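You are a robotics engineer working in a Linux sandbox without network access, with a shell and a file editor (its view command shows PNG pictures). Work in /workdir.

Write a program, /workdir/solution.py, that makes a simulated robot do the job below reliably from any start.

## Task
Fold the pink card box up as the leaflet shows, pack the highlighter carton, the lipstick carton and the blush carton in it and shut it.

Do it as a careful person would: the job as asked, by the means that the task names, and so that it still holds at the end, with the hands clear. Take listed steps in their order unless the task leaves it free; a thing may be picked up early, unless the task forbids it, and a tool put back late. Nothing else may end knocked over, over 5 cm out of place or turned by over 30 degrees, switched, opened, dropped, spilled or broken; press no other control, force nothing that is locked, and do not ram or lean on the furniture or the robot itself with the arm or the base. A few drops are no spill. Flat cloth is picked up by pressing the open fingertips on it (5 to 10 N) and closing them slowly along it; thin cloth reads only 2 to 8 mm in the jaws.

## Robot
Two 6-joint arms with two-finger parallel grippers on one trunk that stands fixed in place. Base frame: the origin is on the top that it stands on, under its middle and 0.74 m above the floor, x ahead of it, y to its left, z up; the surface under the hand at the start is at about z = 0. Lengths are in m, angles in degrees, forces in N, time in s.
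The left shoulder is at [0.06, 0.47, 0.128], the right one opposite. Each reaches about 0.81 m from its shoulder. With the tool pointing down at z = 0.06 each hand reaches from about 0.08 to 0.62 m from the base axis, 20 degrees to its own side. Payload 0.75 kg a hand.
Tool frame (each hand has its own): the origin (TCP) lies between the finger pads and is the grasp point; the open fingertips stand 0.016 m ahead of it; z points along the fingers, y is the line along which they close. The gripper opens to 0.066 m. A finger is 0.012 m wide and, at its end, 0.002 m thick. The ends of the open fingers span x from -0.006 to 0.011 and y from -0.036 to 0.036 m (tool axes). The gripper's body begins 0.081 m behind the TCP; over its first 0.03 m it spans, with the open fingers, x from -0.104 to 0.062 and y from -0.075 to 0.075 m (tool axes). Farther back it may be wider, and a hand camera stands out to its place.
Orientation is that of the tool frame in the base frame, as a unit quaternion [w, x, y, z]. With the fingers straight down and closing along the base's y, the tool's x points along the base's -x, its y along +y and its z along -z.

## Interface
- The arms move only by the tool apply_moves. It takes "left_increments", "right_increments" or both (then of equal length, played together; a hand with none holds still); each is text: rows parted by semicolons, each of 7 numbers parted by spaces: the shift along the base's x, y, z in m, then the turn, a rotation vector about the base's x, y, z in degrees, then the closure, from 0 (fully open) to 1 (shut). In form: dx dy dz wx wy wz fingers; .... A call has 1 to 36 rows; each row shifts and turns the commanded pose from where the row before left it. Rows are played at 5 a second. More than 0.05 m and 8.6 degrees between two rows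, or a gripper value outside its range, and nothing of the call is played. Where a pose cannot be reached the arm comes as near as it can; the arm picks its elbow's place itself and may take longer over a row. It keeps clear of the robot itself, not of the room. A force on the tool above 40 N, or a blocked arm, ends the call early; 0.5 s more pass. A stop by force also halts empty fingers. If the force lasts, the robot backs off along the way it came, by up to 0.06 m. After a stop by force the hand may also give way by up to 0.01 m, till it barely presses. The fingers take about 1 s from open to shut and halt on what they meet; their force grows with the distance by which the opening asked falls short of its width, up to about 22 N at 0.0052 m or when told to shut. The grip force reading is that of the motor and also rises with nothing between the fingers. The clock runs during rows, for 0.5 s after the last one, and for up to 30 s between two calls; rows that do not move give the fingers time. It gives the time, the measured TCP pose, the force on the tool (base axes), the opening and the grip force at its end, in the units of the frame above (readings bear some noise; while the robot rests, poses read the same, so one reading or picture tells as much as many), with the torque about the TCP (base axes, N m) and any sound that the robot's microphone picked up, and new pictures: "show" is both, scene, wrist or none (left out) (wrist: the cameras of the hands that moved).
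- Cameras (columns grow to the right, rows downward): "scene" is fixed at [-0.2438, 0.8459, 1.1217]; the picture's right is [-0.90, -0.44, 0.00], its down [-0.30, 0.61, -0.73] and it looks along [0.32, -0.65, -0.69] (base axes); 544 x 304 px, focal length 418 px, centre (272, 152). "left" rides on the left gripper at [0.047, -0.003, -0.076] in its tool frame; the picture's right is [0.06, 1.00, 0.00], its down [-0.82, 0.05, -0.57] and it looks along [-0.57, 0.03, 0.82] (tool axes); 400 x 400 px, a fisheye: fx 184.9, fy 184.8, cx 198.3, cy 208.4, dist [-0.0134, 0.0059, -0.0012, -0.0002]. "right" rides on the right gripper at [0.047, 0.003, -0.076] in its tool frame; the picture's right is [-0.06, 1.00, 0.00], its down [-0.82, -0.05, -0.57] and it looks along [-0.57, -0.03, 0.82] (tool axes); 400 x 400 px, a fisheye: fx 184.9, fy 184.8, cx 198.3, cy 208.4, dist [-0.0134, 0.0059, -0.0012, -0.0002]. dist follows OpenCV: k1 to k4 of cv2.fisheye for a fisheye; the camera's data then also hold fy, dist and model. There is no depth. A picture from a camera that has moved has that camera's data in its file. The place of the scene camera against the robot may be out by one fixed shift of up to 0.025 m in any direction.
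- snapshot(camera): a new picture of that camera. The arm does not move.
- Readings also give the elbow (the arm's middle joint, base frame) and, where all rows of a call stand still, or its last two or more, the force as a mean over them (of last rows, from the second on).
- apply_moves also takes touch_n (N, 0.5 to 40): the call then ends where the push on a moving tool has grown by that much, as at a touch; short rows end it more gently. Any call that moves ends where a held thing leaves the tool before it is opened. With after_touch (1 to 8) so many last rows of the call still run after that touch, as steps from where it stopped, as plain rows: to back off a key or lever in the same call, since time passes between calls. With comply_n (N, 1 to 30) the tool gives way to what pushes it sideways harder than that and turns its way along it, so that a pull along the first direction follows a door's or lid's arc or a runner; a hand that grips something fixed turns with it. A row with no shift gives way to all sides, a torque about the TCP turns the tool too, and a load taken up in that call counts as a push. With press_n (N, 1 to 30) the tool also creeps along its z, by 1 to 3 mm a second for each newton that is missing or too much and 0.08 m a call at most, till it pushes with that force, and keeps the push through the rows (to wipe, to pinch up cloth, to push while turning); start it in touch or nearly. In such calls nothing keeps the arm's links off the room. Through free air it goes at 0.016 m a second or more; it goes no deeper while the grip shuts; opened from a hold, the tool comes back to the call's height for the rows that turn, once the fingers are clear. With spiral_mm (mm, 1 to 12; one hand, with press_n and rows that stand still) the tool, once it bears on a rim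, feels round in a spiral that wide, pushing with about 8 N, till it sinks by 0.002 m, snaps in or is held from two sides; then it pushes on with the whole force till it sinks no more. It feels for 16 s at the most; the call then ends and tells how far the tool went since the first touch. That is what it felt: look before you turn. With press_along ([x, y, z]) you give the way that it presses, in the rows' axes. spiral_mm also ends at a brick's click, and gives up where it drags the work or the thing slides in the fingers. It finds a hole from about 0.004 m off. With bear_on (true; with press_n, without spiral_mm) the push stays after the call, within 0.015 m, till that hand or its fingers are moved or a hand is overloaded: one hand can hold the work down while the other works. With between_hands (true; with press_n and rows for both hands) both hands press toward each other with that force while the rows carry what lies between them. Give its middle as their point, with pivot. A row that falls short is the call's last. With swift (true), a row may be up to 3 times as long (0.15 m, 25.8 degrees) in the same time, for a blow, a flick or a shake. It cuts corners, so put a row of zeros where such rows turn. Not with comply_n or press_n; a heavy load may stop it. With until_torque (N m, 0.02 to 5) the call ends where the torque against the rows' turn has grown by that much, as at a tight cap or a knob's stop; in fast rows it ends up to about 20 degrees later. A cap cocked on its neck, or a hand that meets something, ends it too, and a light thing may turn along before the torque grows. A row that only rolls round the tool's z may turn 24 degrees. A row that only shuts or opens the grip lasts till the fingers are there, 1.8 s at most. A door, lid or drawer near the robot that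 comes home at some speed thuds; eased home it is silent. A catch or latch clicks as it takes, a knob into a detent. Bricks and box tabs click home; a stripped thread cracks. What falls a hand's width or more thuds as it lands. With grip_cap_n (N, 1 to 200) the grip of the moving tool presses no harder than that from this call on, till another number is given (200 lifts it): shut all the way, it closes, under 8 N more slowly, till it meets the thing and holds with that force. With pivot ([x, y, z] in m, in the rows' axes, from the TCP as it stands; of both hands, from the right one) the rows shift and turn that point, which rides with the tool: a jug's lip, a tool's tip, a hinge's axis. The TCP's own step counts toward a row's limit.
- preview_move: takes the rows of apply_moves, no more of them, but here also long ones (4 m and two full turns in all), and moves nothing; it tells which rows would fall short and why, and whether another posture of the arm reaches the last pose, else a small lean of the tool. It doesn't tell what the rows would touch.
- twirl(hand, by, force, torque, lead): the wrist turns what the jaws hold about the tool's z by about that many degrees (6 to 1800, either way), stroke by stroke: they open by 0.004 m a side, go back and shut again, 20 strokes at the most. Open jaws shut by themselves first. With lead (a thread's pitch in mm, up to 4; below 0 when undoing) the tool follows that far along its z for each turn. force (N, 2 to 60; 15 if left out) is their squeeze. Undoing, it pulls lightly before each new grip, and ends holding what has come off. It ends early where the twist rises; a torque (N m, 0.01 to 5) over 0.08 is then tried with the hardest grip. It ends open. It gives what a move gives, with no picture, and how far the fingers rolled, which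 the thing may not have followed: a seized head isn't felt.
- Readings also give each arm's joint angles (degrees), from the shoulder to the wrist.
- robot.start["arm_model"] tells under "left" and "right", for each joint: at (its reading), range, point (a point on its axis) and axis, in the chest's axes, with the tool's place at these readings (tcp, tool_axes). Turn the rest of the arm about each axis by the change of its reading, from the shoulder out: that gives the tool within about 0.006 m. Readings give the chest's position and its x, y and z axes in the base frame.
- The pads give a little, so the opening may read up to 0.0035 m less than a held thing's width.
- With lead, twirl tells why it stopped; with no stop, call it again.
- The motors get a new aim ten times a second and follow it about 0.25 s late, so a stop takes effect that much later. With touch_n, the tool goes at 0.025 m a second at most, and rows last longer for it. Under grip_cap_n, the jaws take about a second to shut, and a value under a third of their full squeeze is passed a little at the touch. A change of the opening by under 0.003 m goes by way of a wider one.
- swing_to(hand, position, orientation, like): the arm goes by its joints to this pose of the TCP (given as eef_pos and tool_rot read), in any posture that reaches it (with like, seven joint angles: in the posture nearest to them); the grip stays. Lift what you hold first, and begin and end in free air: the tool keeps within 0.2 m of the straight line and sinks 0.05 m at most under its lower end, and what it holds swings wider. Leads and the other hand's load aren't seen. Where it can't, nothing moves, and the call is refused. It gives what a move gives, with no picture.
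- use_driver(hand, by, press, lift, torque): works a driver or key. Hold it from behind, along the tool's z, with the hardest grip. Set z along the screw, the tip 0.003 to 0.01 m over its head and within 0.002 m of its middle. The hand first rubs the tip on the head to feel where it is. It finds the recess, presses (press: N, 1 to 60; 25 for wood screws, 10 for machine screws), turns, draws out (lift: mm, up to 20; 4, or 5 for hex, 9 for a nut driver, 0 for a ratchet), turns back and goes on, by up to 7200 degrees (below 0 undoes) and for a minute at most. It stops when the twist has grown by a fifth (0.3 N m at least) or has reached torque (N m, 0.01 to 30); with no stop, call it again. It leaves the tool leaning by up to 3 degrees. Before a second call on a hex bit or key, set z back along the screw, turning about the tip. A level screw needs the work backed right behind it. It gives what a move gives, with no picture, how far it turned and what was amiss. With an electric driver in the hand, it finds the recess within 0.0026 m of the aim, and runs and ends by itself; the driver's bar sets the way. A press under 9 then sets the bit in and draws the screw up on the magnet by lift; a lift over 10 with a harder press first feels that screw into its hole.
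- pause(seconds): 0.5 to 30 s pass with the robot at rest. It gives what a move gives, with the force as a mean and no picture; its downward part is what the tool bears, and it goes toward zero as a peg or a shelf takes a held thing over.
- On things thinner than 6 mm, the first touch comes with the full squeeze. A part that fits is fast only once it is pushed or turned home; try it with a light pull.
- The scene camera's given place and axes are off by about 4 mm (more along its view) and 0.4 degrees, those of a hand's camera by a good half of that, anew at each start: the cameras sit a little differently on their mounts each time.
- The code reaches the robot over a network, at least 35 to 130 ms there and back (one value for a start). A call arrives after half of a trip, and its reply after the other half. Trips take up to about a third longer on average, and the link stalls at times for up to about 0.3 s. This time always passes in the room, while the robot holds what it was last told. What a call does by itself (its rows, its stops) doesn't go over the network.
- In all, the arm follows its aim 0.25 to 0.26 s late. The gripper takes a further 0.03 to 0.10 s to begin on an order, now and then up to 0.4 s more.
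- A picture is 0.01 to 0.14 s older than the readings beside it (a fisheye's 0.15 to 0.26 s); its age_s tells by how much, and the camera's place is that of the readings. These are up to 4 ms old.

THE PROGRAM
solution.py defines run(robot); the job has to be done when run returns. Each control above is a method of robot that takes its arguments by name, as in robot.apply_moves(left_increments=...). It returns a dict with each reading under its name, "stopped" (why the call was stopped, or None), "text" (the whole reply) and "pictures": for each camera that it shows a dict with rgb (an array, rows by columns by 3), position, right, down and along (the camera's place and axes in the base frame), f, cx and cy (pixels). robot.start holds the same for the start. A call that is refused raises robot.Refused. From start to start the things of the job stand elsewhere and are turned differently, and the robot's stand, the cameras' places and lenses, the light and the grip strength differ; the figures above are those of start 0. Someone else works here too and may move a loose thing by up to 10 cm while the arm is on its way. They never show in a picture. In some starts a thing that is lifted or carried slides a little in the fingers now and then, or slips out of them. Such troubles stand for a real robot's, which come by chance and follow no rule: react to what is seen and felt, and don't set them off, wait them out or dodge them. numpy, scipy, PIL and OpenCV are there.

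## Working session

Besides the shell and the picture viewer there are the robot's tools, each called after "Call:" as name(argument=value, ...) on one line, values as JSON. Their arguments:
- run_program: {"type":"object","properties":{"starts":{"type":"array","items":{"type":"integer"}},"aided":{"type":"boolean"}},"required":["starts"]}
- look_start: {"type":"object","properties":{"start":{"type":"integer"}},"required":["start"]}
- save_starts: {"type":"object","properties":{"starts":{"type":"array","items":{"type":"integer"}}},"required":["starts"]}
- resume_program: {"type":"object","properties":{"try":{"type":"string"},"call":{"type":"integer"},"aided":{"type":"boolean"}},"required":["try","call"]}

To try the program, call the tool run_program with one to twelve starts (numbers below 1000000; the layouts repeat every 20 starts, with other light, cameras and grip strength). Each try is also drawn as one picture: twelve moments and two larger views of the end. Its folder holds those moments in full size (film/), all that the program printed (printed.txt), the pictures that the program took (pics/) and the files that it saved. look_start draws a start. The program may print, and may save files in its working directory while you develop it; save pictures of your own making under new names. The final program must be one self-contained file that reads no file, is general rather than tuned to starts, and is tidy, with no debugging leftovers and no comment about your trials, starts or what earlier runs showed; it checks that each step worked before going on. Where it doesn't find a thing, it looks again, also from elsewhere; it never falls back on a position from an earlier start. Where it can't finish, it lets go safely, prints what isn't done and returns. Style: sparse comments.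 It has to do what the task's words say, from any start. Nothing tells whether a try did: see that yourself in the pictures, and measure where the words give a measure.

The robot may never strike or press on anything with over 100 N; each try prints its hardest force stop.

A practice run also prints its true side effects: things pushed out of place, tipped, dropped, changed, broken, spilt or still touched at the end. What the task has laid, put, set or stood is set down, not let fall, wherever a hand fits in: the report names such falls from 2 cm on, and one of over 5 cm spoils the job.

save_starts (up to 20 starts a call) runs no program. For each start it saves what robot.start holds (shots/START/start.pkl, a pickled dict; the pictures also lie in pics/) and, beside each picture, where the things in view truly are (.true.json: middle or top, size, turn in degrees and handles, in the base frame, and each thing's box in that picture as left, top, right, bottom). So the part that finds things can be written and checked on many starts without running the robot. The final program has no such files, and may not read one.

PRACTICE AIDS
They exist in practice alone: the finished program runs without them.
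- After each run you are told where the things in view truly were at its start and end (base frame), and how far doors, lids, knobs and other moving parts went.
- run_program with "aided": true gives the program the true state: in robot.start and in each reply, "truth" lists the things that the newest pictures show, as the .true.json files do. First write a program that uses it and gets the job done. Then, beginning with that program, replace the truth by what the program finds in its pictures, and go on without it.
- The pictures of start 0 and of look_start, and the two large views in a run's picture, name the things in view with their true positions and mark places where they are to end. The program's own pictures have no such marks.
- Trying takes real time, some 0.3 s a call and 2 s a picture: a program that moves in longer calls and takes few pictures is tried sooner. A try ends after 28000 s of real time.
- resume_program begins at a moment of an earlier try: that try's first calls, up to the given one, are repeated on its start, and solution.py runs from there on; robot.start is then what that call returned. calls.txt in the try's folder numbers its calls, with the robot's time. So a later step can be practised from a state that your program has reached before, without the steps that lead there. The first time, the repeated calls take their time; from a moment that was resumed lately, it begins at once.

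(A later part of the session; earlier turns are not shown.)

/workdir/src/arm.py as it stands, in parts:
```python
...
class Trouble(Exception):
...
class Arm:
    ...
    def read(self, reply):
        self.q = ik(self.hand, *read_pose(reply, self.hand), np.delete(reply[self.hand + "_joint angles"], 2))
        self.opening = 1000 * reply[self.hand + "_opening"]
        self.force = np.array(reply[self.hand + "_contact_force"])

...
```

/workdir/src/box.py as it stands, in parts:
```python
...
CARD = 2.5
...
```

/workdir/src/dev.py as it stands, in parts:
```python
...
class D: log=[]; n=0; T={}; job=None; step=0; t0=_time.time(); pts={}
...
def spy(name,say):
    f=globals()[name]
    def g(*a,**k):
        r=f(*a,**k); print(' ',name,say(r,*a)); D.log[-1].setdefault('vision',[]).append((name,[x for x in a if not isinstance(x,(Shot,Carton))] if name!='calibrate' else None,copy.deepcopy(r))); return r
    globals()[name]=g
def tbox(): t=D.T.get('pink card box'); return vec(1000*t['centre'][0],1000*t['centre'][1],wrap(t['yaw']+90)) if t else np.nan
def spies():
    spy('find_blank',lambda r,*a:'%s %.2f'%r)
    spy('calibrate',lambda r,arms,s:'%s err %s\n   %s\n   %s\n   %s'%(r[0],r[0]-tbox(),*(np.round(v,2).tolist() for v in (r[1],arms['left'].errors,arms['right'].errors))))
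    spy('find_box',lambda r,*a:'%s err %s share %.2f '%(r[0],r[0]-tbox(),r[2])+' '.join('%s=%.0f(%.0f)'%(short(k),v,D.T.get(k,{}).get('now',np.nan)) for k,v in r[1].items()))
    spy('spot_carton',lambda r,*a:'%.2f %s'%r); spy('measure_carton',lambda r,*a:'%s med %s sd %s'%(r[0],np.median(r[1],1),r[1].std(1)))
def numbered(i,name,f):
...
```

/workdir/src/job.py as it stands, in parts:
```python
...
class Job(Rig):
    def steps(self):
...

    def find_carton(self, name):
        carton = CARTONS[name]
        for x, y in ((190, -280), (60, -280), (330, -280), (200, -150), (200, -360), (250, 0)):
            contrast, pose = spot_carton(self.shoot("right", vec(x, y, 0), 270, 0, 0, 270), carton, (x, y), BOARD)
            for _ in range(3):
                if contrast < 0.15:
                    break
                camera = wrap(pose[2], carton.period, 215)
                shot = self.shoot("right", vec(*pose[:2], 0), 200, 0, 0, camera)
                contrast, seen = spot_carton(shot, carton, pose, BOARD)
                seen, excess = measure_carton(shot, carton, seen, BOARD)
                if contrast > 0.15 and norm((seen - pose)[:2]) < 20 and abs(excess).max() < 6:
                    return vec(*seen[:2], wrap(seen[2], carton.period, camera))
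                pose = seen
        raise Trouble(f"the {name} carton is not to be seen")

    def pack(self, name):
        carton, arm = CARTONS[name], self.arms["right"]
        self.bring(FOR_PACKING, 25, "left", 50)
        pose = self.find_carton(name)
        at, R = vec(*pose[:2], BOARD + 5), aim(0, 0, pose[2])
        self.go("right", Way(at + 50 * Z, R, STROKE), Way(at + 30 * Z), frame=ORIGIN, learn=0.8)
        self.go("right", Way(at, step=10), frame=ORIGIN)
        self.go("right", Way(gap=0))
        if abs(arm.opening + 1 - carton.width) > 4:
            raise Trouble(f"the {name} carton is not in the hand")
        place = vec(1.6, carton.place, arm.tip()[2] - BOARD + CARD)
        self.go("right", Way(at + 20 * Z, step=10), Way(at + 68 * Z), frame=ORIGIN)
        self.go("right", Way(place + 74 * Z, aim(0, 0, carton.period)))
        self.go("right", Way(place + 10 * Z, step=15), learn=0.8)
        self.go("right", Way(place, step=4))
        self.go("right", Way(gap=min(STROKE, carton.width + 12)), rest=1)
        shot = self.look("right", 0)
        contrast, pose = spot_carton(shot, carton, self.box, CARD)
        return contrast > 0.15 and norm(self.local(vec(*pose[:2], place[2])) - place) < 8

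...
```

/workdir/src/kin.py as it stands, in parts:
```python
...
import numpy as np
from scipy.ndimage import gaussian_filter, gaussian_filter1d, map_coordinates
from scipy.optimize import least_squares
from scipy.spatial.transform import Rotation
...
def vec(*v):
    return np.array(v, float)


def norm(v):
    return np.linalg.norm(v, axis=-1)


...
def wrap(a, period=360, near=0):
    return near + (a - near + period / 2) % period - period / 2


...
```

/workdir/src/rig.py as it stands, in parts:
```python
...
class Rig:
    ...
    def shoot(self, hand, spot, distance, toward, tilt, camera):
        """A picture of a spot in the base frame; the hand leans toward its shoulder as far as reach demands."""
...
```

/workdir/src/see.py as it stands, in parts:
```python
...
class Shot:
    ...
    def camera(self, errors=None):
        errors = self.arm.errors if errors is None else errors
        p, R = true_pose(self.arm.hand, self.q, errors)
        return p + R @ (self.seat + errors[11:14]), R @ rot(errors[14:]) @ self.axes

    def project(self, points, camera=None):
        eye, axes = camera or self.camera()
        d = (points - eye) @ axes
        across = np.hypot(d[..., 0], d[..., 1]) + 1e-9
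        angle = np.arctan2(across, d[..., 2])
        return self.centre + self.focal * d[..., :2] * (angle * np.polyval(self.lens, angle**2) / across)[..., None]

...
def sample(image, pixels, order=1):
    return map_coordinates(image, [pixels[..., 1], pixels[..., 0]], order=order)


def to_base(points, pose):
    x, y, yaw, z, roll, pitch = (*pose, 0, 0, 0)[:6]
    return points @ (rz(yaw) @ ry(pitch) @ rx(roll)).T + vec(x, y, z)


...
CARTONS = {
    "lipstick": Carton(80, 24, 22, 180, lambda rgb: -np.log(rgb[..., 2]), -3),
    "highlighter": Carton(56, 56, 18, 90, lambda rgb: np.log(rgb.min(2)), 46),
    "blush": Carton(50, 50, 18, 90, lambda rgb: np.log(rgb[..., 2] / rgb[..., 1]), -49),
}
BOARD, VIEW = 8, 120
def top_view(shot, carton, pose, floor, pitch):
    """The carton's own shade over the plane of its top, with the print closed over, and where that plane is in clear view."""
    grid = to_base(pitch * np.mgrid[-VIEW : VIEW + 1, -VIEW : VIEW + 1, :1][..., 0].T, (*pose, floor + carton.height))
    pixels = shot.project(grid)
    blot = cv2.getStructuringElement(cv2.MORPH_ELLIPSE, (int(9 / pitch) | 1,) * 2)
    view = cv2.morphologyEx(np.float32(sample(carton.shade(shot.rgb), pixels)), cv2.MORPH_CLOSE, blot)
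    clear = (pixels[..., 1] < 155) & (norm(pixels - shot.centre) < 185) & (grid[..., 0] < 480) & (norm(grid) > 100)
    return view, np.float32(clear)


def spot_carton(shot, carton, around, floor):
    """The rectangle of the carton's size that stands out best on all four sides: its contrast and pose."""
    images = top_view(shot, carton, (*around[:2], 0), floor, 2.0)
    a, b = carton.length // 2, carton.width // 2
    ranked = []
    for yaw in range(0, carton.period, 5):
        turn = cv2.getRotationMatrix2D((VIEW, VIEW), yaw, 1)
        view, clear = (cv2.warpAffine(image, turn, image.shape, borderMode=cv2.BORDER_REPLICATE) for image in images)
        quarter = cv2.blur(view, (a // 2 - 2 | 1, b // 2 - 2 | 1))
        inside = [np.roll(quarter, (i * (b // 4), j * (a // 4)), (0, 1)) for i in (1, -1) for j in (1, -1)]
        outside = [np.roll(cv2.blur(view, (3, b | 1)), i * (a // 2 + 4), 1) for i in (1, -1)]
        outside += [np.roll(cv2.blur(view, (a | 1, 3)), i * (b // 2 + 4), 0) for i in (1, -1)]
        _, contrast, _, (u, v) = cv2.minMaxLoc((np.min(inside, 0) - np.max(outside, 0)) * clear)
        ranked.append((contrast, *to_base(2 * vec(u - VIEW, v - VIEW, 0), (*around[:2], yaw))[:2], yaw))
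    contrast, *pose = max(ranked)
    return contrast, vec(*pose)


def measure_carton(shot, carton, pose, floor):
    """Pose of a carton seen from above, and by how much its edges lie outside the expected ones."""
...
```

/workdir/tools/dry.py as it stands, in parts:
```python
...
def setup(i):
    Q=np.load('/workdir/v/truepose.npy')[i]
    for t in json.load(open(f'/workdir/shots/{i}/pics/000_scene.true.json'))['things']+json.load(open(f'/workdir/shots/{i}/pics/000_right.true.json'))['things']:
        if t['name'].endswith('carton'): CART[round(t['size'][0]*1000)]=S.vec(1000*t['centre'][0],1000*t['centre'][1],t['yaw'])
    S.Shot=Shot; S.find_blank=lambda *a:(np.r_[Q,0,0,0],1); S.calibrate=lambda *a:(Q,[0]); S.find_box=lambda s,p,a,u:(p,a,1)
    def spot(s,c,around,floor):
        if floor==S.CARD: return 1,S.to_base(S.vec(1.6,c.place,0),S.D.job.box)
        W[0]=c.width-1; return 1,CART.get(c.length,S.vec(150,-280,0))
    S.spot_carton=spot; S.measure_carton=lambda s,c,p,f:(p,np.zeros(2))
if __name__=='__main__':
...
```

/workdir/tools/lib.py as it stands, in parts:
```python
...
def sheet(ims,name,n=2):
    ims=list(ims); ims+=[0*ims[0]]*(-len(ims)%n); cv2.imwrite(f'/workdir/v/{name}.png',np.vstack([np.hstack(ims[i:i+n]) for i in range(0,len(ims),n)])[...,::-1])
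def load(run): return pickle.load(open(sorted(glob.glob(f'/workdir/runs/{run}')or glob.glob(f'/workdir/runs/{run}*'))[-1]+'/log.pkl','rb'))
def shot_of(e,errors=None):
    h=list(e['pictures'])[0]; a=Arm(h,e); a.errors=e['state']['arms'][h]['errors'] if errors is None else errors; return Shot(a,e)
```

```bash
cd /workdir/tools && cat tcart.py; cat > t1.py <<'E'
from lib import *
ims=[]
for st in (0,3,8,10,17,18):
    L=load(f'032_start{st}')
    E=[e for e in L if any(v[0]=='spot_carton' for v in e.get('vision',[]))]
    im=E[0]['pictures']['right']['rgb'][:200]; ims.append(cv2.resize(im,None,fx=1.5,fy=1.5,interpolation=cv2.INTER_CUBIC))
sheet(ims,'a')
E
python3 t1.py
```

```text
from lib import *
ims=[]
for run in sys.argv[1:]:
    L=load(run); err=L[-1]['state']['arms']['right']['errors']; out={n:[] for n in CARTONS}; k=0
    for e in L:
        if 'right' not in e['pictures'] or not any(v[0]=='spot_carton' for v in e.get('vision',[])): continue
        try: s=shot_of(e,err)
        except Exception: continue
        if s.q is None: continue
        eye=s.camera()[0]; k+=1
        if k==1: ims.append(np.uint8(np.clip(s.rgb,0,255))[:250])
        for n,c in CARTONS.items():
            t=e['T'][n+' carton']; tp=1000*np.array(t['centre'])[:2]; con,p=spot_carton(s,c,eye,8); good=norm(p[:2]-tp)<20
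            if good:
                p2,ex=measure_carton(s,c,p,8); out[n].append('+%.2f'%con+(' (%.1f %.1f %.1f; %.1f %.1f)'%(*(p2[:2]-tp),wrap(p2[2]-t['yaw'],c.period),np.median(ex),ex.std()) if norm(tp-eye[:2])<45 else ''))
            elif con>.2: out[n].append('-%.2f/%.1f'%(con,measure_carton(s,c,p,8)[1].std()))
    for n in out: print(run,n[:4],' '.join(out[n]))
sheet(ims,'a',3)
```

View /workdir/v/a.png

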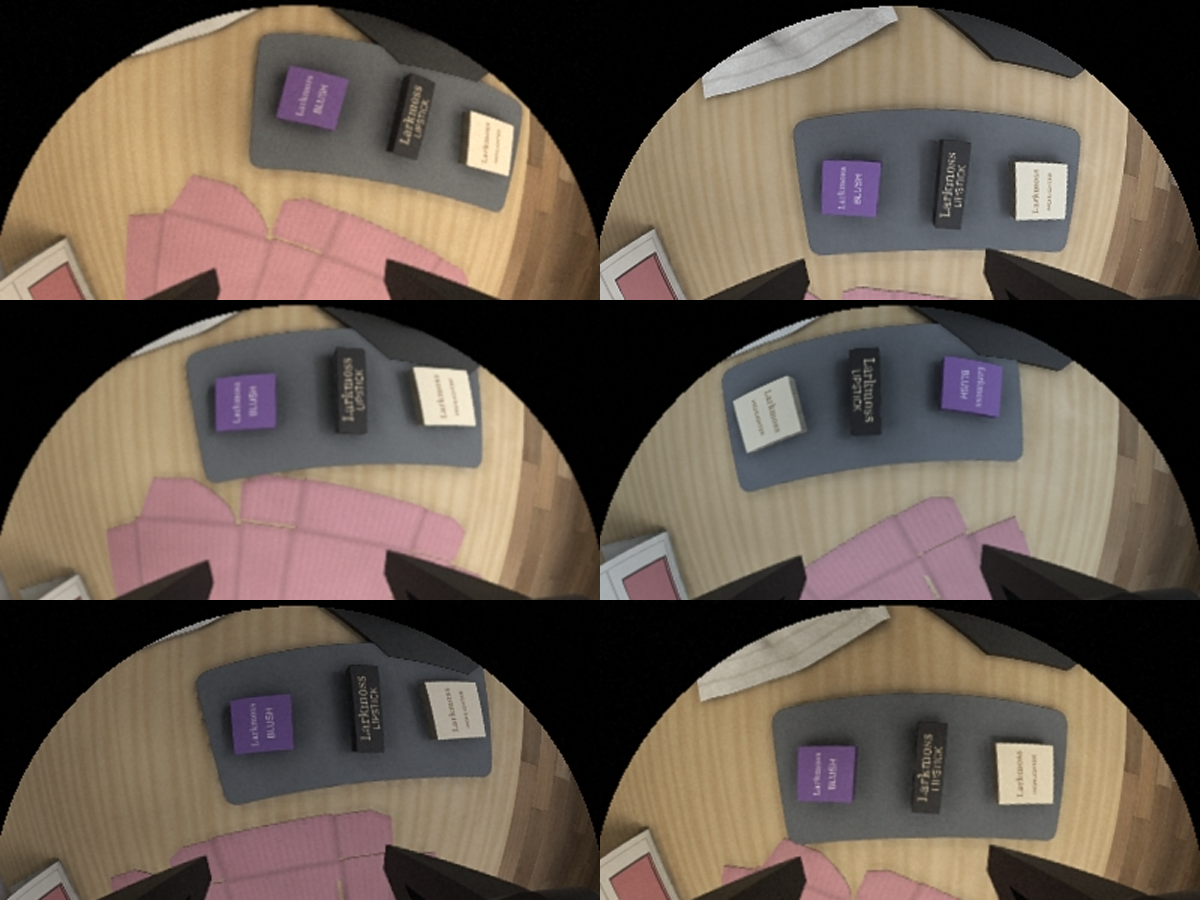

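```bash
cd /workdir && python3 - <<'E'
s=open('src/see.py').read()
s=s.replace("""    clear = (pixels[..., 1] < 155) & (norm(pixels - shot.centre) < 185) & (grid[..., 0] < 480) & (norm(grid) > 100)
    return view, np.float32(clear)""","""    on_table = (abs(grid[..., 0] - 200) < 280) & (norm(grid) > 100) & (norm(grid - vec(30, -470, 0)) > 110)
    return view, np.float32(on_table & (pixels[..., 1] < 155) & (norm(pixels - shot.centre) < 180))""")
s=s.replace("""        _, contrast, _, (u, v) = cv2.minMaxLoc((np.min(inside, 0) - np.max(outside, 0)) * clear)
""","""        steps = np.clip(np.min(inside, 0) - outside, 1e-3, 0.5)
        _, contrast, _, (u, v) = cv2.minMaxLoc((steps.prod(0) ** 0.25 - 0.5 * np.ptp(inside, 0)) * clear)
""")
open('src/see.py','w').write(s)
E
cd tools; cat > tcart.py <<'E'
from lib import *
import os
def errors_of(run,L):
    e=L[-1]['state']['arms']['right']['errors']
    return e if len(e)==17 else np.r_[e[:6],np.zeros(5),e[6:]]
for run in sys.argv[1:]:
    L=load(run); err=errors_of(run,L); out={n:[] for n in CARTONS}; k=0
    for e in L:
        if 'right' not in e['pictures'] or not any(v[0]=='spot_carton' and v[1][-1]!=CARD for v in e.get('vision',[])): continue
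        s=shot_of(e,err); eye=s.camera()[0]; k+=1
        for n,c in CARTONS.items():
            t=e['T'][n+' carton']; tp=1000*np.array(t['centre'])[:2]; con,p=spot_carton(s,c,eye,8); good=norm(p[:2]-tp)<20
            if good:
                p2,ex=measure_carton(s,c,p,8); out[n].append('+%.2f'%con+(' (%.1f %.1f %.1f; %.1f %.1f)'%(*(p2[:2]-p[:2]),wrap(p2[2]-t['yaw'],c.period),np.median(ex),ex.std()) if norm(tp-eye[:2])<15 else ''))
            elif con>.15: out[n].append('-%.2f/%.1f'%(con,measure_carton(s,c,p,8)[1].std()))
    for n in out: print(run[4:],n[:4],' '.join(out[n]))
E
python3 tcart.py 032_start0 032_start3 032_start8 032_start10 032_start17 032_start18
```

```text
start0 lips +0.26 +0.28 +0.22 -0.30/1.6
start0 high +0.47 -0.16/4.0 +0.47 +0.49 (3.4 -1.4 -0.3; 0.0 0.1) +0.47 -0.18/3.3
start0 blus +0.41 +0.41 +0.41 +0.40 (-0.9 2.0 0.1; 0.6 0.1)
start3 lips +0.24 +0.44 -0.20/2.7 +0.43 +0.38 (-2.0 2.7 -14.6; -0.8 3.9) -0.19/4.5 +0.22 +0.23 +0.43 -0.26/1.9 +0.24
start3 high +0.49 +0.50 -0.26/3.5 +0.48 -0.31/3.6 +0.49 +0.49 (2.3 -3.1 -1.2; 0.0 0.1) +0.50 +0.49 (3.5 -2.2 -1.3; 0.2 0.1) +0.49 -0.18/3.6
start3 blus +0.40 +0.37 +0.35 +0.44 +0.43 +0.40 +0.37 +0.41 +0.40 (-1.0 2.3 -1.2; 0.8 0.1)
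start8 lips +0.33 +0.35 +0.29 -0.17/4.5
start8 high +0.48 +0.49 +0.49 (3.2 -2.5 -0.2; 0.2 0.1) +0.49
start8 blus +0.43 +0.42 +0.43 +0.42 (-2.3 2.2 -0.5; 0.6 0.2)
start10 lips +0.42 +0.29 -0.23/4.2 -0.21/3.5 -0.36/3.1 -0.16/3.6 +0.33
start10 high +0.49 -0.18/2.7 -0.18/2.9 -0.20/4.1 +0.49 -0.17/4.0 -0.17/3.2 +0.49 -0.22/3.8
start10 blus +0.39 +0.42 +0.36
start17 lips +0.34 +0.45 -0.26/4.1 -0.35/1.4 +0.36 +0.25
start17 high +0.48 -0.16/2.0 -0.18/3.7 +0.50 -0.22/2.9 -0.15/4.4 -0.16/4.2 +0.47 +0.49 +0.48
start17 blus +0.44 +0.41 +0.37 +0.44 +0.42
start18 lips -0.26/3.6 +0.33 -0.23/4.2 -0.40/2.3 -0.16/3.6 -0.20/4.3 +0.41 -0.46/4.1 -0.26/4.5 -0.23/4.6 -0.18/3.7 -0.19/3.9 -0.41/1.4 -0.23/3.6 -0.30/4.0 -0.33/2.8 -0.18/5.0 -0.26/3.5 -0.27/3.6 -0.27/4.3 -0.31/4.1 -0.39/3.5 -0.19/3.1 -0.21/3.0 +0.27 -0.39/3.0 -0.37/2.6
start18 high +0.49 -0.18/2.9 +0.50 -0.17/3.2 +0.44 +0.47 -0.16/3.5 -0.27/4.3 -0.17/4.1 +0.41 +0.39 -0.19/2.9 -0.22/4.1 -0.19/2.9 -0.21/3.8 +0.39 -0.24/4.4 -0.19/2.8 -0.15/2.9 -0.20/3.5 +0.49 +0.49 -0.22/4.2 -0.33/3.7 +0.42 -0.23/4.8 -0.31/3.6 +0.49
start18 blus +0.40 +0.37 +0.33 +0.39 +0.39 +0.43 +0.39 +0.33 +0.40 (0.1 1.3 0.9; 0.8 0.2) +0.33
```

```bash
cd /workdir/tools && cat > t2.py <<'E'
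from lib import *
ims=[]
for run in ('032_start18','032_start3','032_start17','032_start10'):
    L=load(run); e=L[-1]['state']['arms']['right']['errors']; err=np.r_[e[:6],np.zeros(5),e[6:]]; k=0
    for e in L:
        if 'right' not in e['pictures'] or not any(v[0]=='spot_carton' for v in e.get('vision',[])): continue
        s=shot_of(e,err); eye=s.camera()[0]; c=CARTONS['lipstick']; tp=1000*np.array(e['T']['lipstick carton']['centre'])[:2]; con,p=spot_carton(s,c,eye,8)
        k+=1
        if k>4: break
        v,cl=top_view(s,c,(*eye[:2],0),8,2.0); im=np.uint8(np.clip((v+5.5)*100,0,255)); im=np.dstack([im,im,im*np.uint8(cl)]); cv2.circle(im,tuple(int(a) for a in (p[:2]-eye[:2])/2+VIEW),3,(255,0,0),-1); cv2.putText(im,'%.2f'%con,(5,15),0,.5,(255,0,0)); ims.append(im)
sheet(ims,'a',4)
E
python3 t2.py
```

```text
(no output)
```

View /workdir/v/a.png

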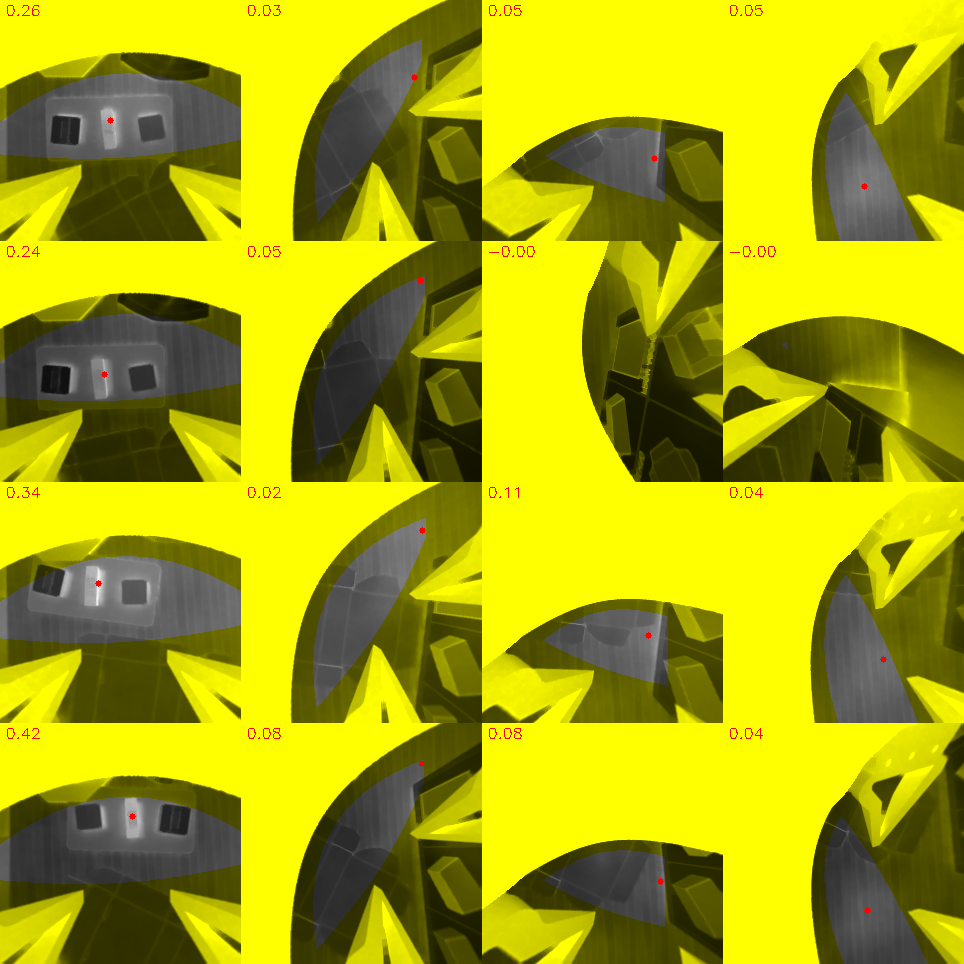

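```bash
cd /workdir && sed -i 's/int(9 \/ pitch) | 1/int(14 \/ pitch) | 1/' src/see.py && cd tools && python3 tcart.py 032_start0 032_start3 032_start8 032_start10 032_start17 032_start18 | cut -c1-250; cat > t2.py <<'E'
from lib import *
ims=[]
for run in ('032_start0','032_start8','032_start18','032_start3','032_start17','032_start10'):
    L=load(run); e=L[-1]['state']['arms']['right']['errors']; err=np.r_[e[:6],np.zeros(5),e[6:]]; k=0
    for e in L:
        if 'right' not in e['pictures'] or not any(v[0]=='spot_carton' for v in e.get('vision',[])): continue
        s=shot_of(e,err); eye=s.camera()[0]; c=CARTONS['lipstick']; tp=1000*np.array(e['T']['lipstick carton']['centre'])[:2]
        if norm(eye[:2]-tp)>60: continue
        con,p=spot_carton(s,c,eye,8); p2,ex=measure_carton(s,c,p,8); print(run,e['n'],eye,tp,p,p2,np.median(ex,1),ex.std(1))
        v,cl=top_view(s,c,p2,8,.5); im=np.uint8(np.clip((v+5.5)*100,0,255)); grid = to_base(.5 * np.mgrid[-VIEW : VIEW + 1, -VIEW : VIEW + 1, :1][..., 0].T, (*p2, 30)); px=s.project(grid)
        ims+=[np.dstack([im]*3),np.uint8(np.clip(2*np.dstack([sample(s.rgb[...,k],px) for k in range(3)]),0,255))]
sheet(ims[:16],'a',4)
E
python3 t2.py
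```

```text
start0 lips +0.23 +0.26 -0.20/2.0 -0.29/1.2
start0 high +0.46 +0.46 +0.49 (3.4 -1.5 -0.3; -0.2 0.1) +0.47 -0.16/4.1
start0 blus +0.43 +0.43 +0.43 +0.41 (-1.0 2.0 0.2; 0.6 0.1)
start3 lips +0.24 +0.46 -0.23/2.9 +0.43 +0.38 (1.4 0.5 -26.3; -2.1 3.6) -0.18/4.9 +0.19 +0.23 +0.44 -0.26/1.9 +0.23
start3 high +0.46 +0.50 -0.26/3.5 +0.46 -0.26/3.4 +0.46 +0.49 (2.3 -3.0 -1.2; 0.0 0.1) +0.50 +0.49 (3.5 -2.1 -1.2; 0.2 0.1) +0.46 -0.18/3.5
start3 blus +0.41 +0.38 +0.36 +0.45 +0.44 +0.41 +0.38 +0.42 +0.40 (-1.0 2.3 -1.2; 0.8 0.1)
start8 lips +0.32 +0.34 +0.28 -0.17/2.6
start8 high +0.47 +0.47 +0.49 (3.1 -2.5 -0.2; 0.2 0.2) +0.47
start8 blus +0.44 +0.44 +0.45 +0.43 (-0.3 2.0 -0.6; 0.6 0.2)
start10 lips +0.43 +0.28 -0.25/4.2 -0.24/3.7 -0.36/2.9 +0.32
start10 high +0.49 -0.18/2.5 -0.17/3.4 -0.21/4.4 +0.49 -0.19/4.0 -0.16/3.3 +0.49 -0.20/3.9
start10 blus +0.39 +0.43 +0.37
start17 lips +0.33 +0.45 -0.26/4.2 -0.35/1.4 +0.38 +0.27
start17 high +0.46 -0.18/3.6 +0.50 -0.20/2.9 -0.17/4.3 -0.17/4.5 +0.46 +0.49 +0.45
start17 blus +0.45 +0.41 +0.38 +0.46 +0.43
start18 lips +0.26 +0.35 -0.21/4.1 -0.40/2.3 -0.21/4.6 +0.41 -0.46/4.6 -0.24/4.2 -0.23/4.2 -0.18/4.0 -0.17/3.9 -0.41/1.4 -0.22/3.7 -0.29/3.9 -0.32/2.1 -0.16/4.7 -0.27/3.5 -0.28/3.7 -0.27/3.7 -0.31/4.5 -0.39/3.2 -0.21/3.2 -0.21/2.7 +0.28 -0.39/3.1 -0.
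start18 high +0.48 -0.18/3.6 +0.50 -0.16/3.4 +0.43 +0.45 -0.15/3.6 -0.27/4.3 -0.15/3.0 +0.41 +0.36 -0.16/2.7 -0.24/4.0 -0.22/3.3 -0.18/4.6 +0.38 -0.23/4.2 -0.19/3.0 -0.17/3.8 +0.49 +0.49 -0.21/3.5 -0.27/3.7 +0.42 -0.24/4.5 -0.25/3.9 +0.49
start18 blus +0.42 +0.38 +0.35 +0.40 +0.40 +0.44 +0.40 +0.34 +0.41 (2.1 1.0 0.7; 0.8 0.2) +0.35
032_start18 24 [ 187.86 -275.08  263.08] [ 163. -253.] [ 168.38 -270.12   70.  ] [ 167.02 -260.13   74.2 ] [ 1.   2.4 -3.  -0.6] [3.62 2.54 0.99 2.86]
032_start18 42 [ 142.83 -246.98  192.53] [ 163. -253.] [ 165.04 -267.84   70.  ] [ 165.48 -264.22   78.07] [-1.4  2.4 -5.8  1.6] [3.31 2.74 0.9  1.87]
032_start3 25 [ 185.61 -277.53  268.64] [ 147. -242.] [ 153.98 -249.62   80.  ] [ 161.16 -246.41   85.1 ] [-2.4 -5.6 -3.  -2.8] [1.54 1.08 1.32 2.31]
032_start3 34 [ 155.24 -243.97  199.45] [ 147. -242.] [ 149.43 -248.24   70.  ] [ 150.79 -247.73   58.73] [-3.6 -1.6 -2.8  2.2] [1.14 4.11 1.81 2.73]
032_start3 39 [ 187.02 -279.4   269.19] [ 147. -242.] [ 153.41 -251.14   80.  ] [ 148.17 -246.96   60.86] [-3.2  5.4  1.4  0.8] [2.16 4.56 1.55 3.65]
032_start3 46 [ 186.44 -278.1   269.79] [ 147. -242.] [ 155.01 -247.24   85.  ] [ 159.47 -246.89   81.11] [-4.4 -4.8 -1.4 -3.2] [3.7  1.62 1.89 2.73]
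032_start17 33 [ 146.61 -303.05  200.38] [ 129. -310.] [ 134.67 -313.13   80.  ] [ 133.34 -309.75   82.02] [-0.2  2.4 -0.8  2.2] [1.   2.53 0.91 2.52]
032_start10 24 [ 186.25 -277.92  267.99] [ 203. -330.] [ 210.25 -331.92   90.  ] [ 211.35 -328.93   87.61] [0.2 3.6 0.2 3. ] [0.32 0.53 0.31 2.72]
032_start10 40 [ 191.42 -355.37  269.15] [ 203. -330.] [ 211.42 -333.37   90.  ] [ 210.22 -329.36   86.59] [-0.2  0.4 -0.2  0.4] [0.19 0.15 0.21 0.34]
```

View /workdir/v/a.png

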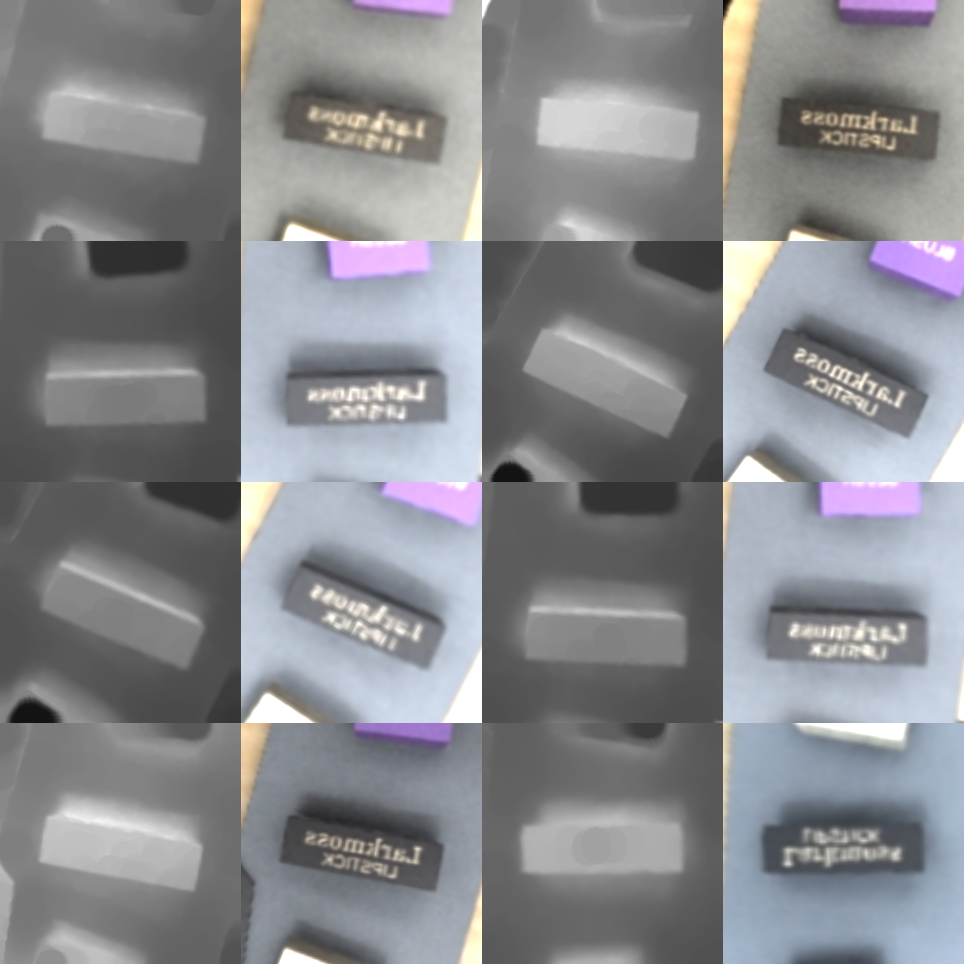

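```bash
cd /workdir && python3 - <<'E'
s=open('src/see.py').read()
a=s.index("def spot_carton")
s=s[:a]+'''def best_rectangle(shot, carton, around, floor, pitch, turns):
    """Contrast and pose of the rectangle of the carton's size that shows a step all along its four sides."""
    images = top_view(shot, carton, around, floor, pitch)
    a, b = round(carton.length / pitch / 2), round(carton.width / pitch / 2)
    ranked = []
    for yaw in turns:
        turn = cv2.getRotationMatrix2D((VIEW, VIEW), float(yaw), 1)
        view, clear = (cv2.warpAffine(image, turn, image.shape, borderMode=cv2.BORDER_REPLICATE) for image in images)
        steps = []
        for across, along, axes in ((a, b, (1, 0)), (b, a, (0, 1))):
            strip = uniform_filter1d(view, along - 2, axes[1])
            for i, j in ((1, 1), (1, -1), (-1, 1), (-1, -1)):
                inner, outer = (np.roll(strip, (i * (across + d), j * (along // 2 - 1)), axes) for d in (-3, 3))
                steps.append(np.clip(inner - outer, 0.003, 0.5))
        _, contrast, _, (u, v) = cv2.minMaxLoc(gaussian_filter(np.prod(steps, 0) ** 0.125, 0.7) * clear)
        pose = vec(*around[:2], around[2] + yaw)
        ranked.append((contrast, *to_base(pitch * vec(u - VIEW, v - VIEW, 0), pose)[:2], pose[2]))
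    contrast, *pose = max(ranked)
    return contrast, vec(*pose)


def spot_carton(shot, carton, around, floor):
    return best_rectangle(shot, carton, (*around[:2], 0), floor, 2, range(0, carton.period, 5))


def measure_carton(shot, carton, pose, floor):
    return best_rectangle(shot, carton, pose, floor, 0.5, range(-15, 16))
'''
s=s.replace("np.clip(inner - outer, 0.003, 0.5)","np.maximum(np.tanh(1.5 * (inner - outer)), 0.005)")
open('src/see.py','w').write(s)
s=open('src/kin.py').read()
s=s.replace("map_coordinates\n","map_coordinates, uniform_filter1d\n",1)
open('src/kin.py','w').write(s)
E
cd tools; cat > tcart.py <<'E'
from lib import *
import os
def errors_of(run,L):
    e=L[-1]['state']['arms']['right']['errors']
    return e if len(e)==17 else np.r_[e[:6],np.zeros(5),e[6:]]
for run in sys.argv[1:]:
    L=load(run); err=errors_of(run,L); out={n:[] for n in CARTONS}; bad={n:[(0,0)] for n in CARTONS}; k=0
    for e in L:
        if 'right' not in e['pictures'] or not any(v[0]=='spot_carton' and v[1][-1]!=CARD for v in e.get('vision',[])): continue
        s=shot_of(e,err); eye=s.camera()[0]; k+=1
        for n,c in CARTONS.items():
            t=e['T'][n+' carton']; tp=1000*np.array(t['centre'])[:2]; con,p=spot_carton(s,c,eye,8); good=norm(p[:2]-tp)<20
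            if good and norm(tp-eye[:2])<45:
                c2,p2=measure_carton(s,c,p,8); out[n].append('%.2f (%d: %.1f %.1f %.1f; %.2f/%.2f)'%(con,norm(tp-eye[:2]),*(p2[:2]-tp),wrap(p2[2]-t['yaw'],c.period),c2,measure_carton(s,c,p,0)[0]))
            elif good: out[n].append('%.2f'%con)
            elif con>.2: bad[n].append((con,measure_carton(s,c,p,8)[0]))
            elif norm(tp-eye[:2])<45: out[n].append('MISS')
    for n in out: print(run[4:],n[:4],' '.join(out[n]),'| false',len(bad[n])-1,np.max(bad[n],0))
E
time python3 tcart.py 032_start0 032_start3 032_start8 032_start10 032_start17 032_start18
```

```text
start0 lips 0.51 0.52 0.52 0.57 | false 1 [0.22 0.13]
start0 high 0.72 0.72 0.75 (11: -7.8 -0.4 0.0; 0.70/0.57) 0.72 | false 2 [0.23 0.15]
start0 blus 0.55 (40: -5.9 -3.7 0.0; 0.31/0.24) 0.56 (38: -6.2 -4.4 0.0; 0.30/0.24) 0.56 (40: -6.3 -3.5 0.0; 0.30/0.23) 0.56 (13: -7.3 -4.6 0.0; 0.39/0.26) | false 0 [0 0]
start3 lips 0.45 0.62 0.90 0.56 (8: -1.1 0.7 4.0; 0.29/0.20) 0.46 0.45 0.62 0.46 0.52 | false 7 [0.5  0.23]
start3 high 0.75 0.81 (35: -4.5 2.6 -1.0; 0.74/0.60) 0.73 0.74 0.80 (7: -5.6 2.7 -1.0; 0.78/0.53) 0.81 (37: -4.6 2.0 -1.0; 0.74/0.60) 0.80 (9: -5.2 3.4 -1.0; 0.78/0.46) 0.74 | false 2 [0.43 0.19]
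start3 blus 0.55 0.42 0.46 0.56 0.55 0.55 0.42 0.54 0.55 (3: -5.4 -1.7 -2.0; 0.38/0.24) | false 0 [0 0]
start8 lips 0.52 0.55 0.54 | false 3 [0.69 0.24]
start8 high 0.76 0.76 0.81 (2: -3.1 0.5 0.0; 0.77/0.51) 0.76 | false 0 [0 0]
start8 blus 0.56 0.57 0.57 0.58 (3: -0.7 -0.5 -1.0; 0.41/0.27) | false 0 [0 0]
start10 lips 0.58 0.64 0.56 (27: 7.2 0.5 1.0; 0.40/0.34) | false 4 [0.64 0.23]
start10 high 0.78 0.84 0.79 | false 4 [0.25 0.11]
start10 blus 0.52 0.54 0.49 | false 0 [0 0]
start17 lips 0.56 0.64 0.58 (18: 3.7 1.0 -5.0; 0.28/0.22) 0.53 | false 5 [0.92 0.35]
start17 high 0.76 0.82 0.75 0.79 0.75 | false 5 [0.3  0.11]
start17 blus 0.59 (35: -0.1 -0.1 0.0; 0.33/0.27) 0.48 0.49 0.58 0.57 | false 0 [0 0]
start18 lips 0.54 (33: 2.3 -5.0 1.0; 0.32/0.24) 0.58 0.64 (21: 0.6 -3.2 0.0; 0.46/0.31) 0.49 | false 26 [0.92 0.36]
start18 high 0.72 0.76 (31: 0.1 -1.2 1.0; 0.68/0.63) 0.64 0.70 0.34 0.71 0.54 0.78 0.78 0.37 0.77 | false 15 [0.45 0.18]
start18 blus 0.55 0.41 0.31 0.43 0.53 0.52 0.15 0.52 0.39 0.56 (11: 0.2 -4.3 0.0; 0.31/0.26) 0.39 | false 0 [0 0]
real	0m46.698s
user	0m45.750s
sys	0m0.131s
```

```bash
cd /workdir/tools && cat > t2.py <<'E'
from lib import *
ims=[]
for run in ('032_start0','032_start8','032_start18','032_start3','032_start17','032_start10'):
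    L=load(run); e=L[-1]['state']['arms']['right']['errors']; err=np.r_[e[:6],np.zeros(5),e[6:]]; k=0
    for e in L:
        if 'right' not in e['pictures'] or not any(v[0]=='spot_carton' for v in e.get('vision',[])): continue
        s=shot_of(e,err); eye=s.camera()[0]; c=CARTONS['lipstick']; tp=1000*np.array(e['T']['lipstick carton']['centre'])[:2]
        con,p=spot_carton(s,c,eye,8)
        if norm(p[:2]-tp)<20 or con<.4: continue
        im=np.uint8(np.clip(s.rgb[:200],0,255)).copy(); cv2.circle(im,tuple(map(int,s.project(vec(*p[:2],30)))),8,(255,0,0),1); cv2.putText(im,'%.2f %d %d'%(con,*p[:2]),(5,15),0,.5,(255,0,0)); ims.append(im)
sheet(ims[::2][:12],'a',3)
E
python3 t2.py
```

```text
(no output)
```

View /workdir/v/a.png

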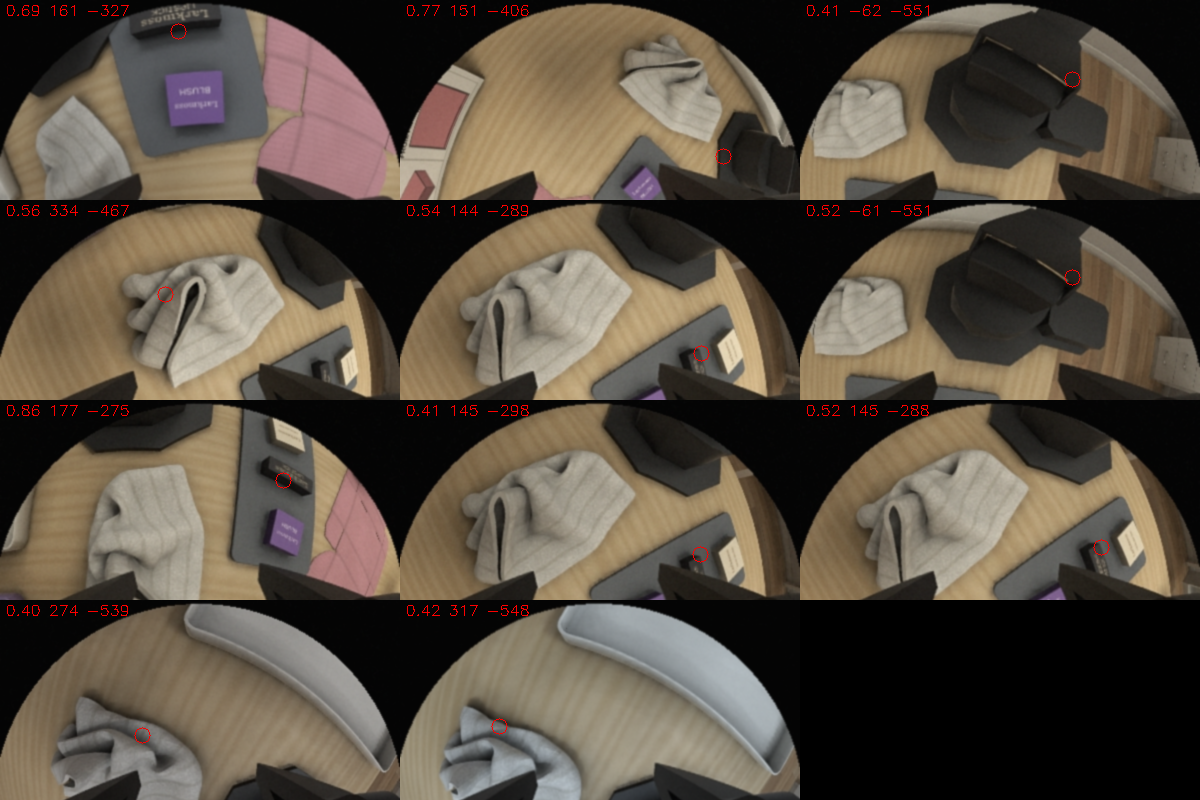

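```bash
cd /workdir && python3 - <<'E'
s=open('src/see.py').read()
s=s.replace("""    on_table = (abs(grid[..., 0] - 200) < 280) & (norm(grid) > 100) & (norm(grid - vec(30, -470, 0)) > 110)
""","""    on_table = (abs(grid - (210, -100, 0)) < (270, 350, 99)).all(-1) & (norm(grid) > 100) & (norm(grid - (50, -470, 0)) > 110)
""")
open('src/see.py','w').write(s)
s=open('src/job.py').read()
a=s.index("    def find_carton"); b=s.index("    def pack")
s=s[:a]+'''    def find_carton(self, name):
        carton = CARTONS[name]
        for x, y in ((190, -280), (60, -280), (330, -280), (200, -150), (200, -360), (250, 0)):
            contrast, pose = spot_carton(self.shoot("right", vec(x, y, 0), 270, 0, 0, 270), carton, (x, y), BOARD)
            for _ in range(3):
                if contrast < 0.25:
                    break
                camera, spot = wrap(pose[2], carton.period, 215), vec(*pose[:2], 0)
                shot = self.shoot("right", spot, 200, 0, 0, camera)
                contrast, pose = spot_carton(shot, carton, pose, BOARD)
                sharpness, pose = measure_carton(shot, carton, pose, BOARD)
                if contrast > 0.3 and sharpness > 0.2 and norm((pose - spot)[:2]) < 20:
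                    return vec(*pose[:2], wrap(pose[2], carton.period, camera))
        raise Trouble(f"the {name} carton is not to be seen")

'''+s[b:]
open('src/job.py','w').write(s)
s=open('src/dev.py').read()
s=s.replace("spy('measure_carton',lambda r,*a:'%s med %s sd %s'%(r[0],np.median(r[1],1),r[1].std(1)))","spy('measure_carton',lambda r,*a:'%.2f %s'%r)")
s=s.replace("def spies():","def frame_fix(r,arms,s): D.fix=r[0]-tbox(); return ''\ndef spies():").replace("r[0],r[0]-tbox(),r[2])","r[0],r[0]-tbox()-D.fix,r[2])").replace("spy('calibrate',lambda r,arms,s:'","spy('calibrate',lambda r,arms,s:frame_fix(r,arms,s)+'").replace("pts={}","pts={}; fix=0")
open('src/dev.py','w').write(s)
s=open('tools/dry.py').read()
s=s.replace("S.measure_carton=lambda s,c,p,f:(p,np.zeros(2))","S.measure_carton=lambda s,c,p,f:(1,p)")
open('tools/dry.py','w').write(s)
E
./mk; for i in 0 10; do python3 tools/dry.py $i | grep -v 'JUMP 1[0-9] .]' | tail -22; done; python3 -c "
import numpy as np; print(np.c_[np.arange(20),np.load('v/truepose.npy').round()].astype(int).tolist())"
```

```text
steps 0 None
#177 pry |l[281 35 13] ['57 5 123 3 46 60; NEAR 22 l_rail r_fish '] 
#178 pry |l[268 35 32] ['58 5 119 2 50 62; NEAR 17 l_rail r_fish '] 
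#179 pry |l[292 35 14] ['56 3 125 3 45 59; NEAR 18 l_rail r_fish '] 
#182 fold |l[269 35 26] ['57 4 122 4 46 59; NEAR 22 l_rail r_fish '] 
#183 fold |l[240 35 35] ['57 2 123 10 40 54; NEAR 24 l_rail r_fish '] 
#216 fold |l[200 54 10] ['47 30 86 16 49 38; NEAR 22 l_rail r_fish '] 
#217 fold |l[200. 53.9 7.8] ['47 30 86 16 49 38; NEAR 21 l_rail r_fish '] 
#218 fold |l[200 99 71] ['43 20 91 16 56 36; NEAR 23 l_rail r_fish '] 
#238 fold |r[200 -54 10] ['49 33 81 15 51 41; NEAR 22 l_fish r_rail '] 
#239 fold |r[200. -53.9 7.8] ['49 33 81 15 51 41; NEAR 21 l_fish r_rail '] 
#240 fold |r[200 -99 71] ['45 23 86 15 57 39; NEAR 23 l_fish r_rail '] 
#317 shut |l[-48 48 93] ['76 33 63 -3 92 -113; NEAR 21 l_rail r_rail '] 
#318 shut |l[-48 48 85] ['76 35 61 -4 94 -112; NEAR 15 l_rail r_rail '] 
#319 shut |l[-50 48 75] ['77 36 62 -4 92 -112; NEAR 14 l_rail r_rail '] 
#320 shut |l[-51 48 63] ['77 37 63 -4 90 -112; NEAR 14 l_rail r_rail '] 
#321 shut |l[-3 48 72] ['75 29 73 0 76 -114; NEAR 12 l_fa r_rail '] 
#322 shut |l[-6 48 68] ['74 27 77 1 70 -115; NEAR 13 l_fa r_rail '] 
#323 shut |l[-7 48 63] ['75 28 78 1 70 -115; NEAR 14 l_fa r_rail '] 
#324 shut |l[-7 48 59] ['75 28 78 1 69 -115; NEAR 14 l_fa r_rail '] 
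#325 shut |l[-7 48 57] ['75 28 78 1 69 -115; NEAR 14 l_fa r_rail '] 
#326 park |l[260 25 160] ['40 -16 117 3 75 39; NEAR 13 l_fa r_rail '] 
t=841 real 9
#177 pry |l[281 35 13] ['57 5 123 3 46 60; NEAR 22 l_rail r_fish '] 
#178 pry |l[268 35 32] ['58 5 119 2 50 62; NEAR 17 l_rail r_fish '] 
#179 pry |l[292 35 14] ['56 3 125 3 45 59; NEAR 18 l_rail r_fish '] 
#182 fold |l[269 35 26] ['57 4 122 4 46 59; NEAR 22 l_rail r_fish '] 
#183 fold |l[240 35 35] ['57 2 123 10 40 54; NEAR 24 l_rail r_fish '] 
#216 fold |l[200 54 10] ['47 30 86 16 49 38; NEAR 22 l_rail r_fish '] 
#217 fold |l[200. 53.9 7.8] ['47 30 86 16 49 38; NEAR 21 l_rail r_fish '] 
#218 fold |l[200 99 71] ['43 20 91 16 56 36; NEAR 23 l_rail r_fish '] 
#238 fold |r[200 -54 10] ['49 33 81 15 51 41; NEAR 22 l_fish r_rail '] 
#239 fold |r[200. -53.9 7.8] ['49 33 81 15 51 41; NEAR 21 l_fish r_rail '] 
#240 fold |r[200 -99 71] ['45 23 86 15 57 39; NEAR 23 l_fish r_rail '] 
#317 shut |l[-48 48 93] ['76 33 63 -3 92 -113; NEAR 21 l_rail r_rail '] 
#318 shut |l[-48 48 85] ['76 35 61 -4 94 -112; NEAR 15 l_rail r_rail '] 
#319 shut |l[-50 48 75] ['77 36 62 -4 92 -112; NEAR 14 l_rail r_rail '] 
#320 shut |l[-51 48 63] ['77 37 63 -4 90 -112; NEAR 14 l_rail r_rail '] 
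#321 shut |l[-3 48 72] ['75 29 73 0 76 -114; NEAR 12 l_fa r_rail '] 
#322 shut |l[-6 48 68] ['74 27 77 1 70 -115; NEAR 13 l_fa r_rail '] 
#323 shut |l[-7 48 63] ['75 28 78 1 70 -115; NEAR 14 l_fa r_rail '] 
#324 shut |l[-7 48 59] ['75 28 78 1 69 -115; NEAR 14 l_fa r_rail '] 
#325 shut |l[-7 48 57] ['75 28 78 1 69 -115; NEAR 14 l_fa r_rail '] 
#326 park |l[260 25 160] ['40 -16 117 3 75 39; NEAR 13 l_fa r_rail '] 
t=843 real 9Traceback (most recent call last):
  File "<string>", line 2, in <module>
    import numpy as np; print(np.c_[np.arange(20),np.load('v/truepose.npy').round()].astype(int).tolist())
                              ~~~~~^^^^^^^^^^^^^^^^^^^^^^^^^^^^^^^^^^^^^^^^^^^^^^^^^
    res = self.concatenate(tuple(objs), axis=axis)
ValueError: all the input array dimensions except for the concatenation axis must match exactly, but along dimension 0, the array at index 0 has size 20 and the array at index 1 has size 21
```

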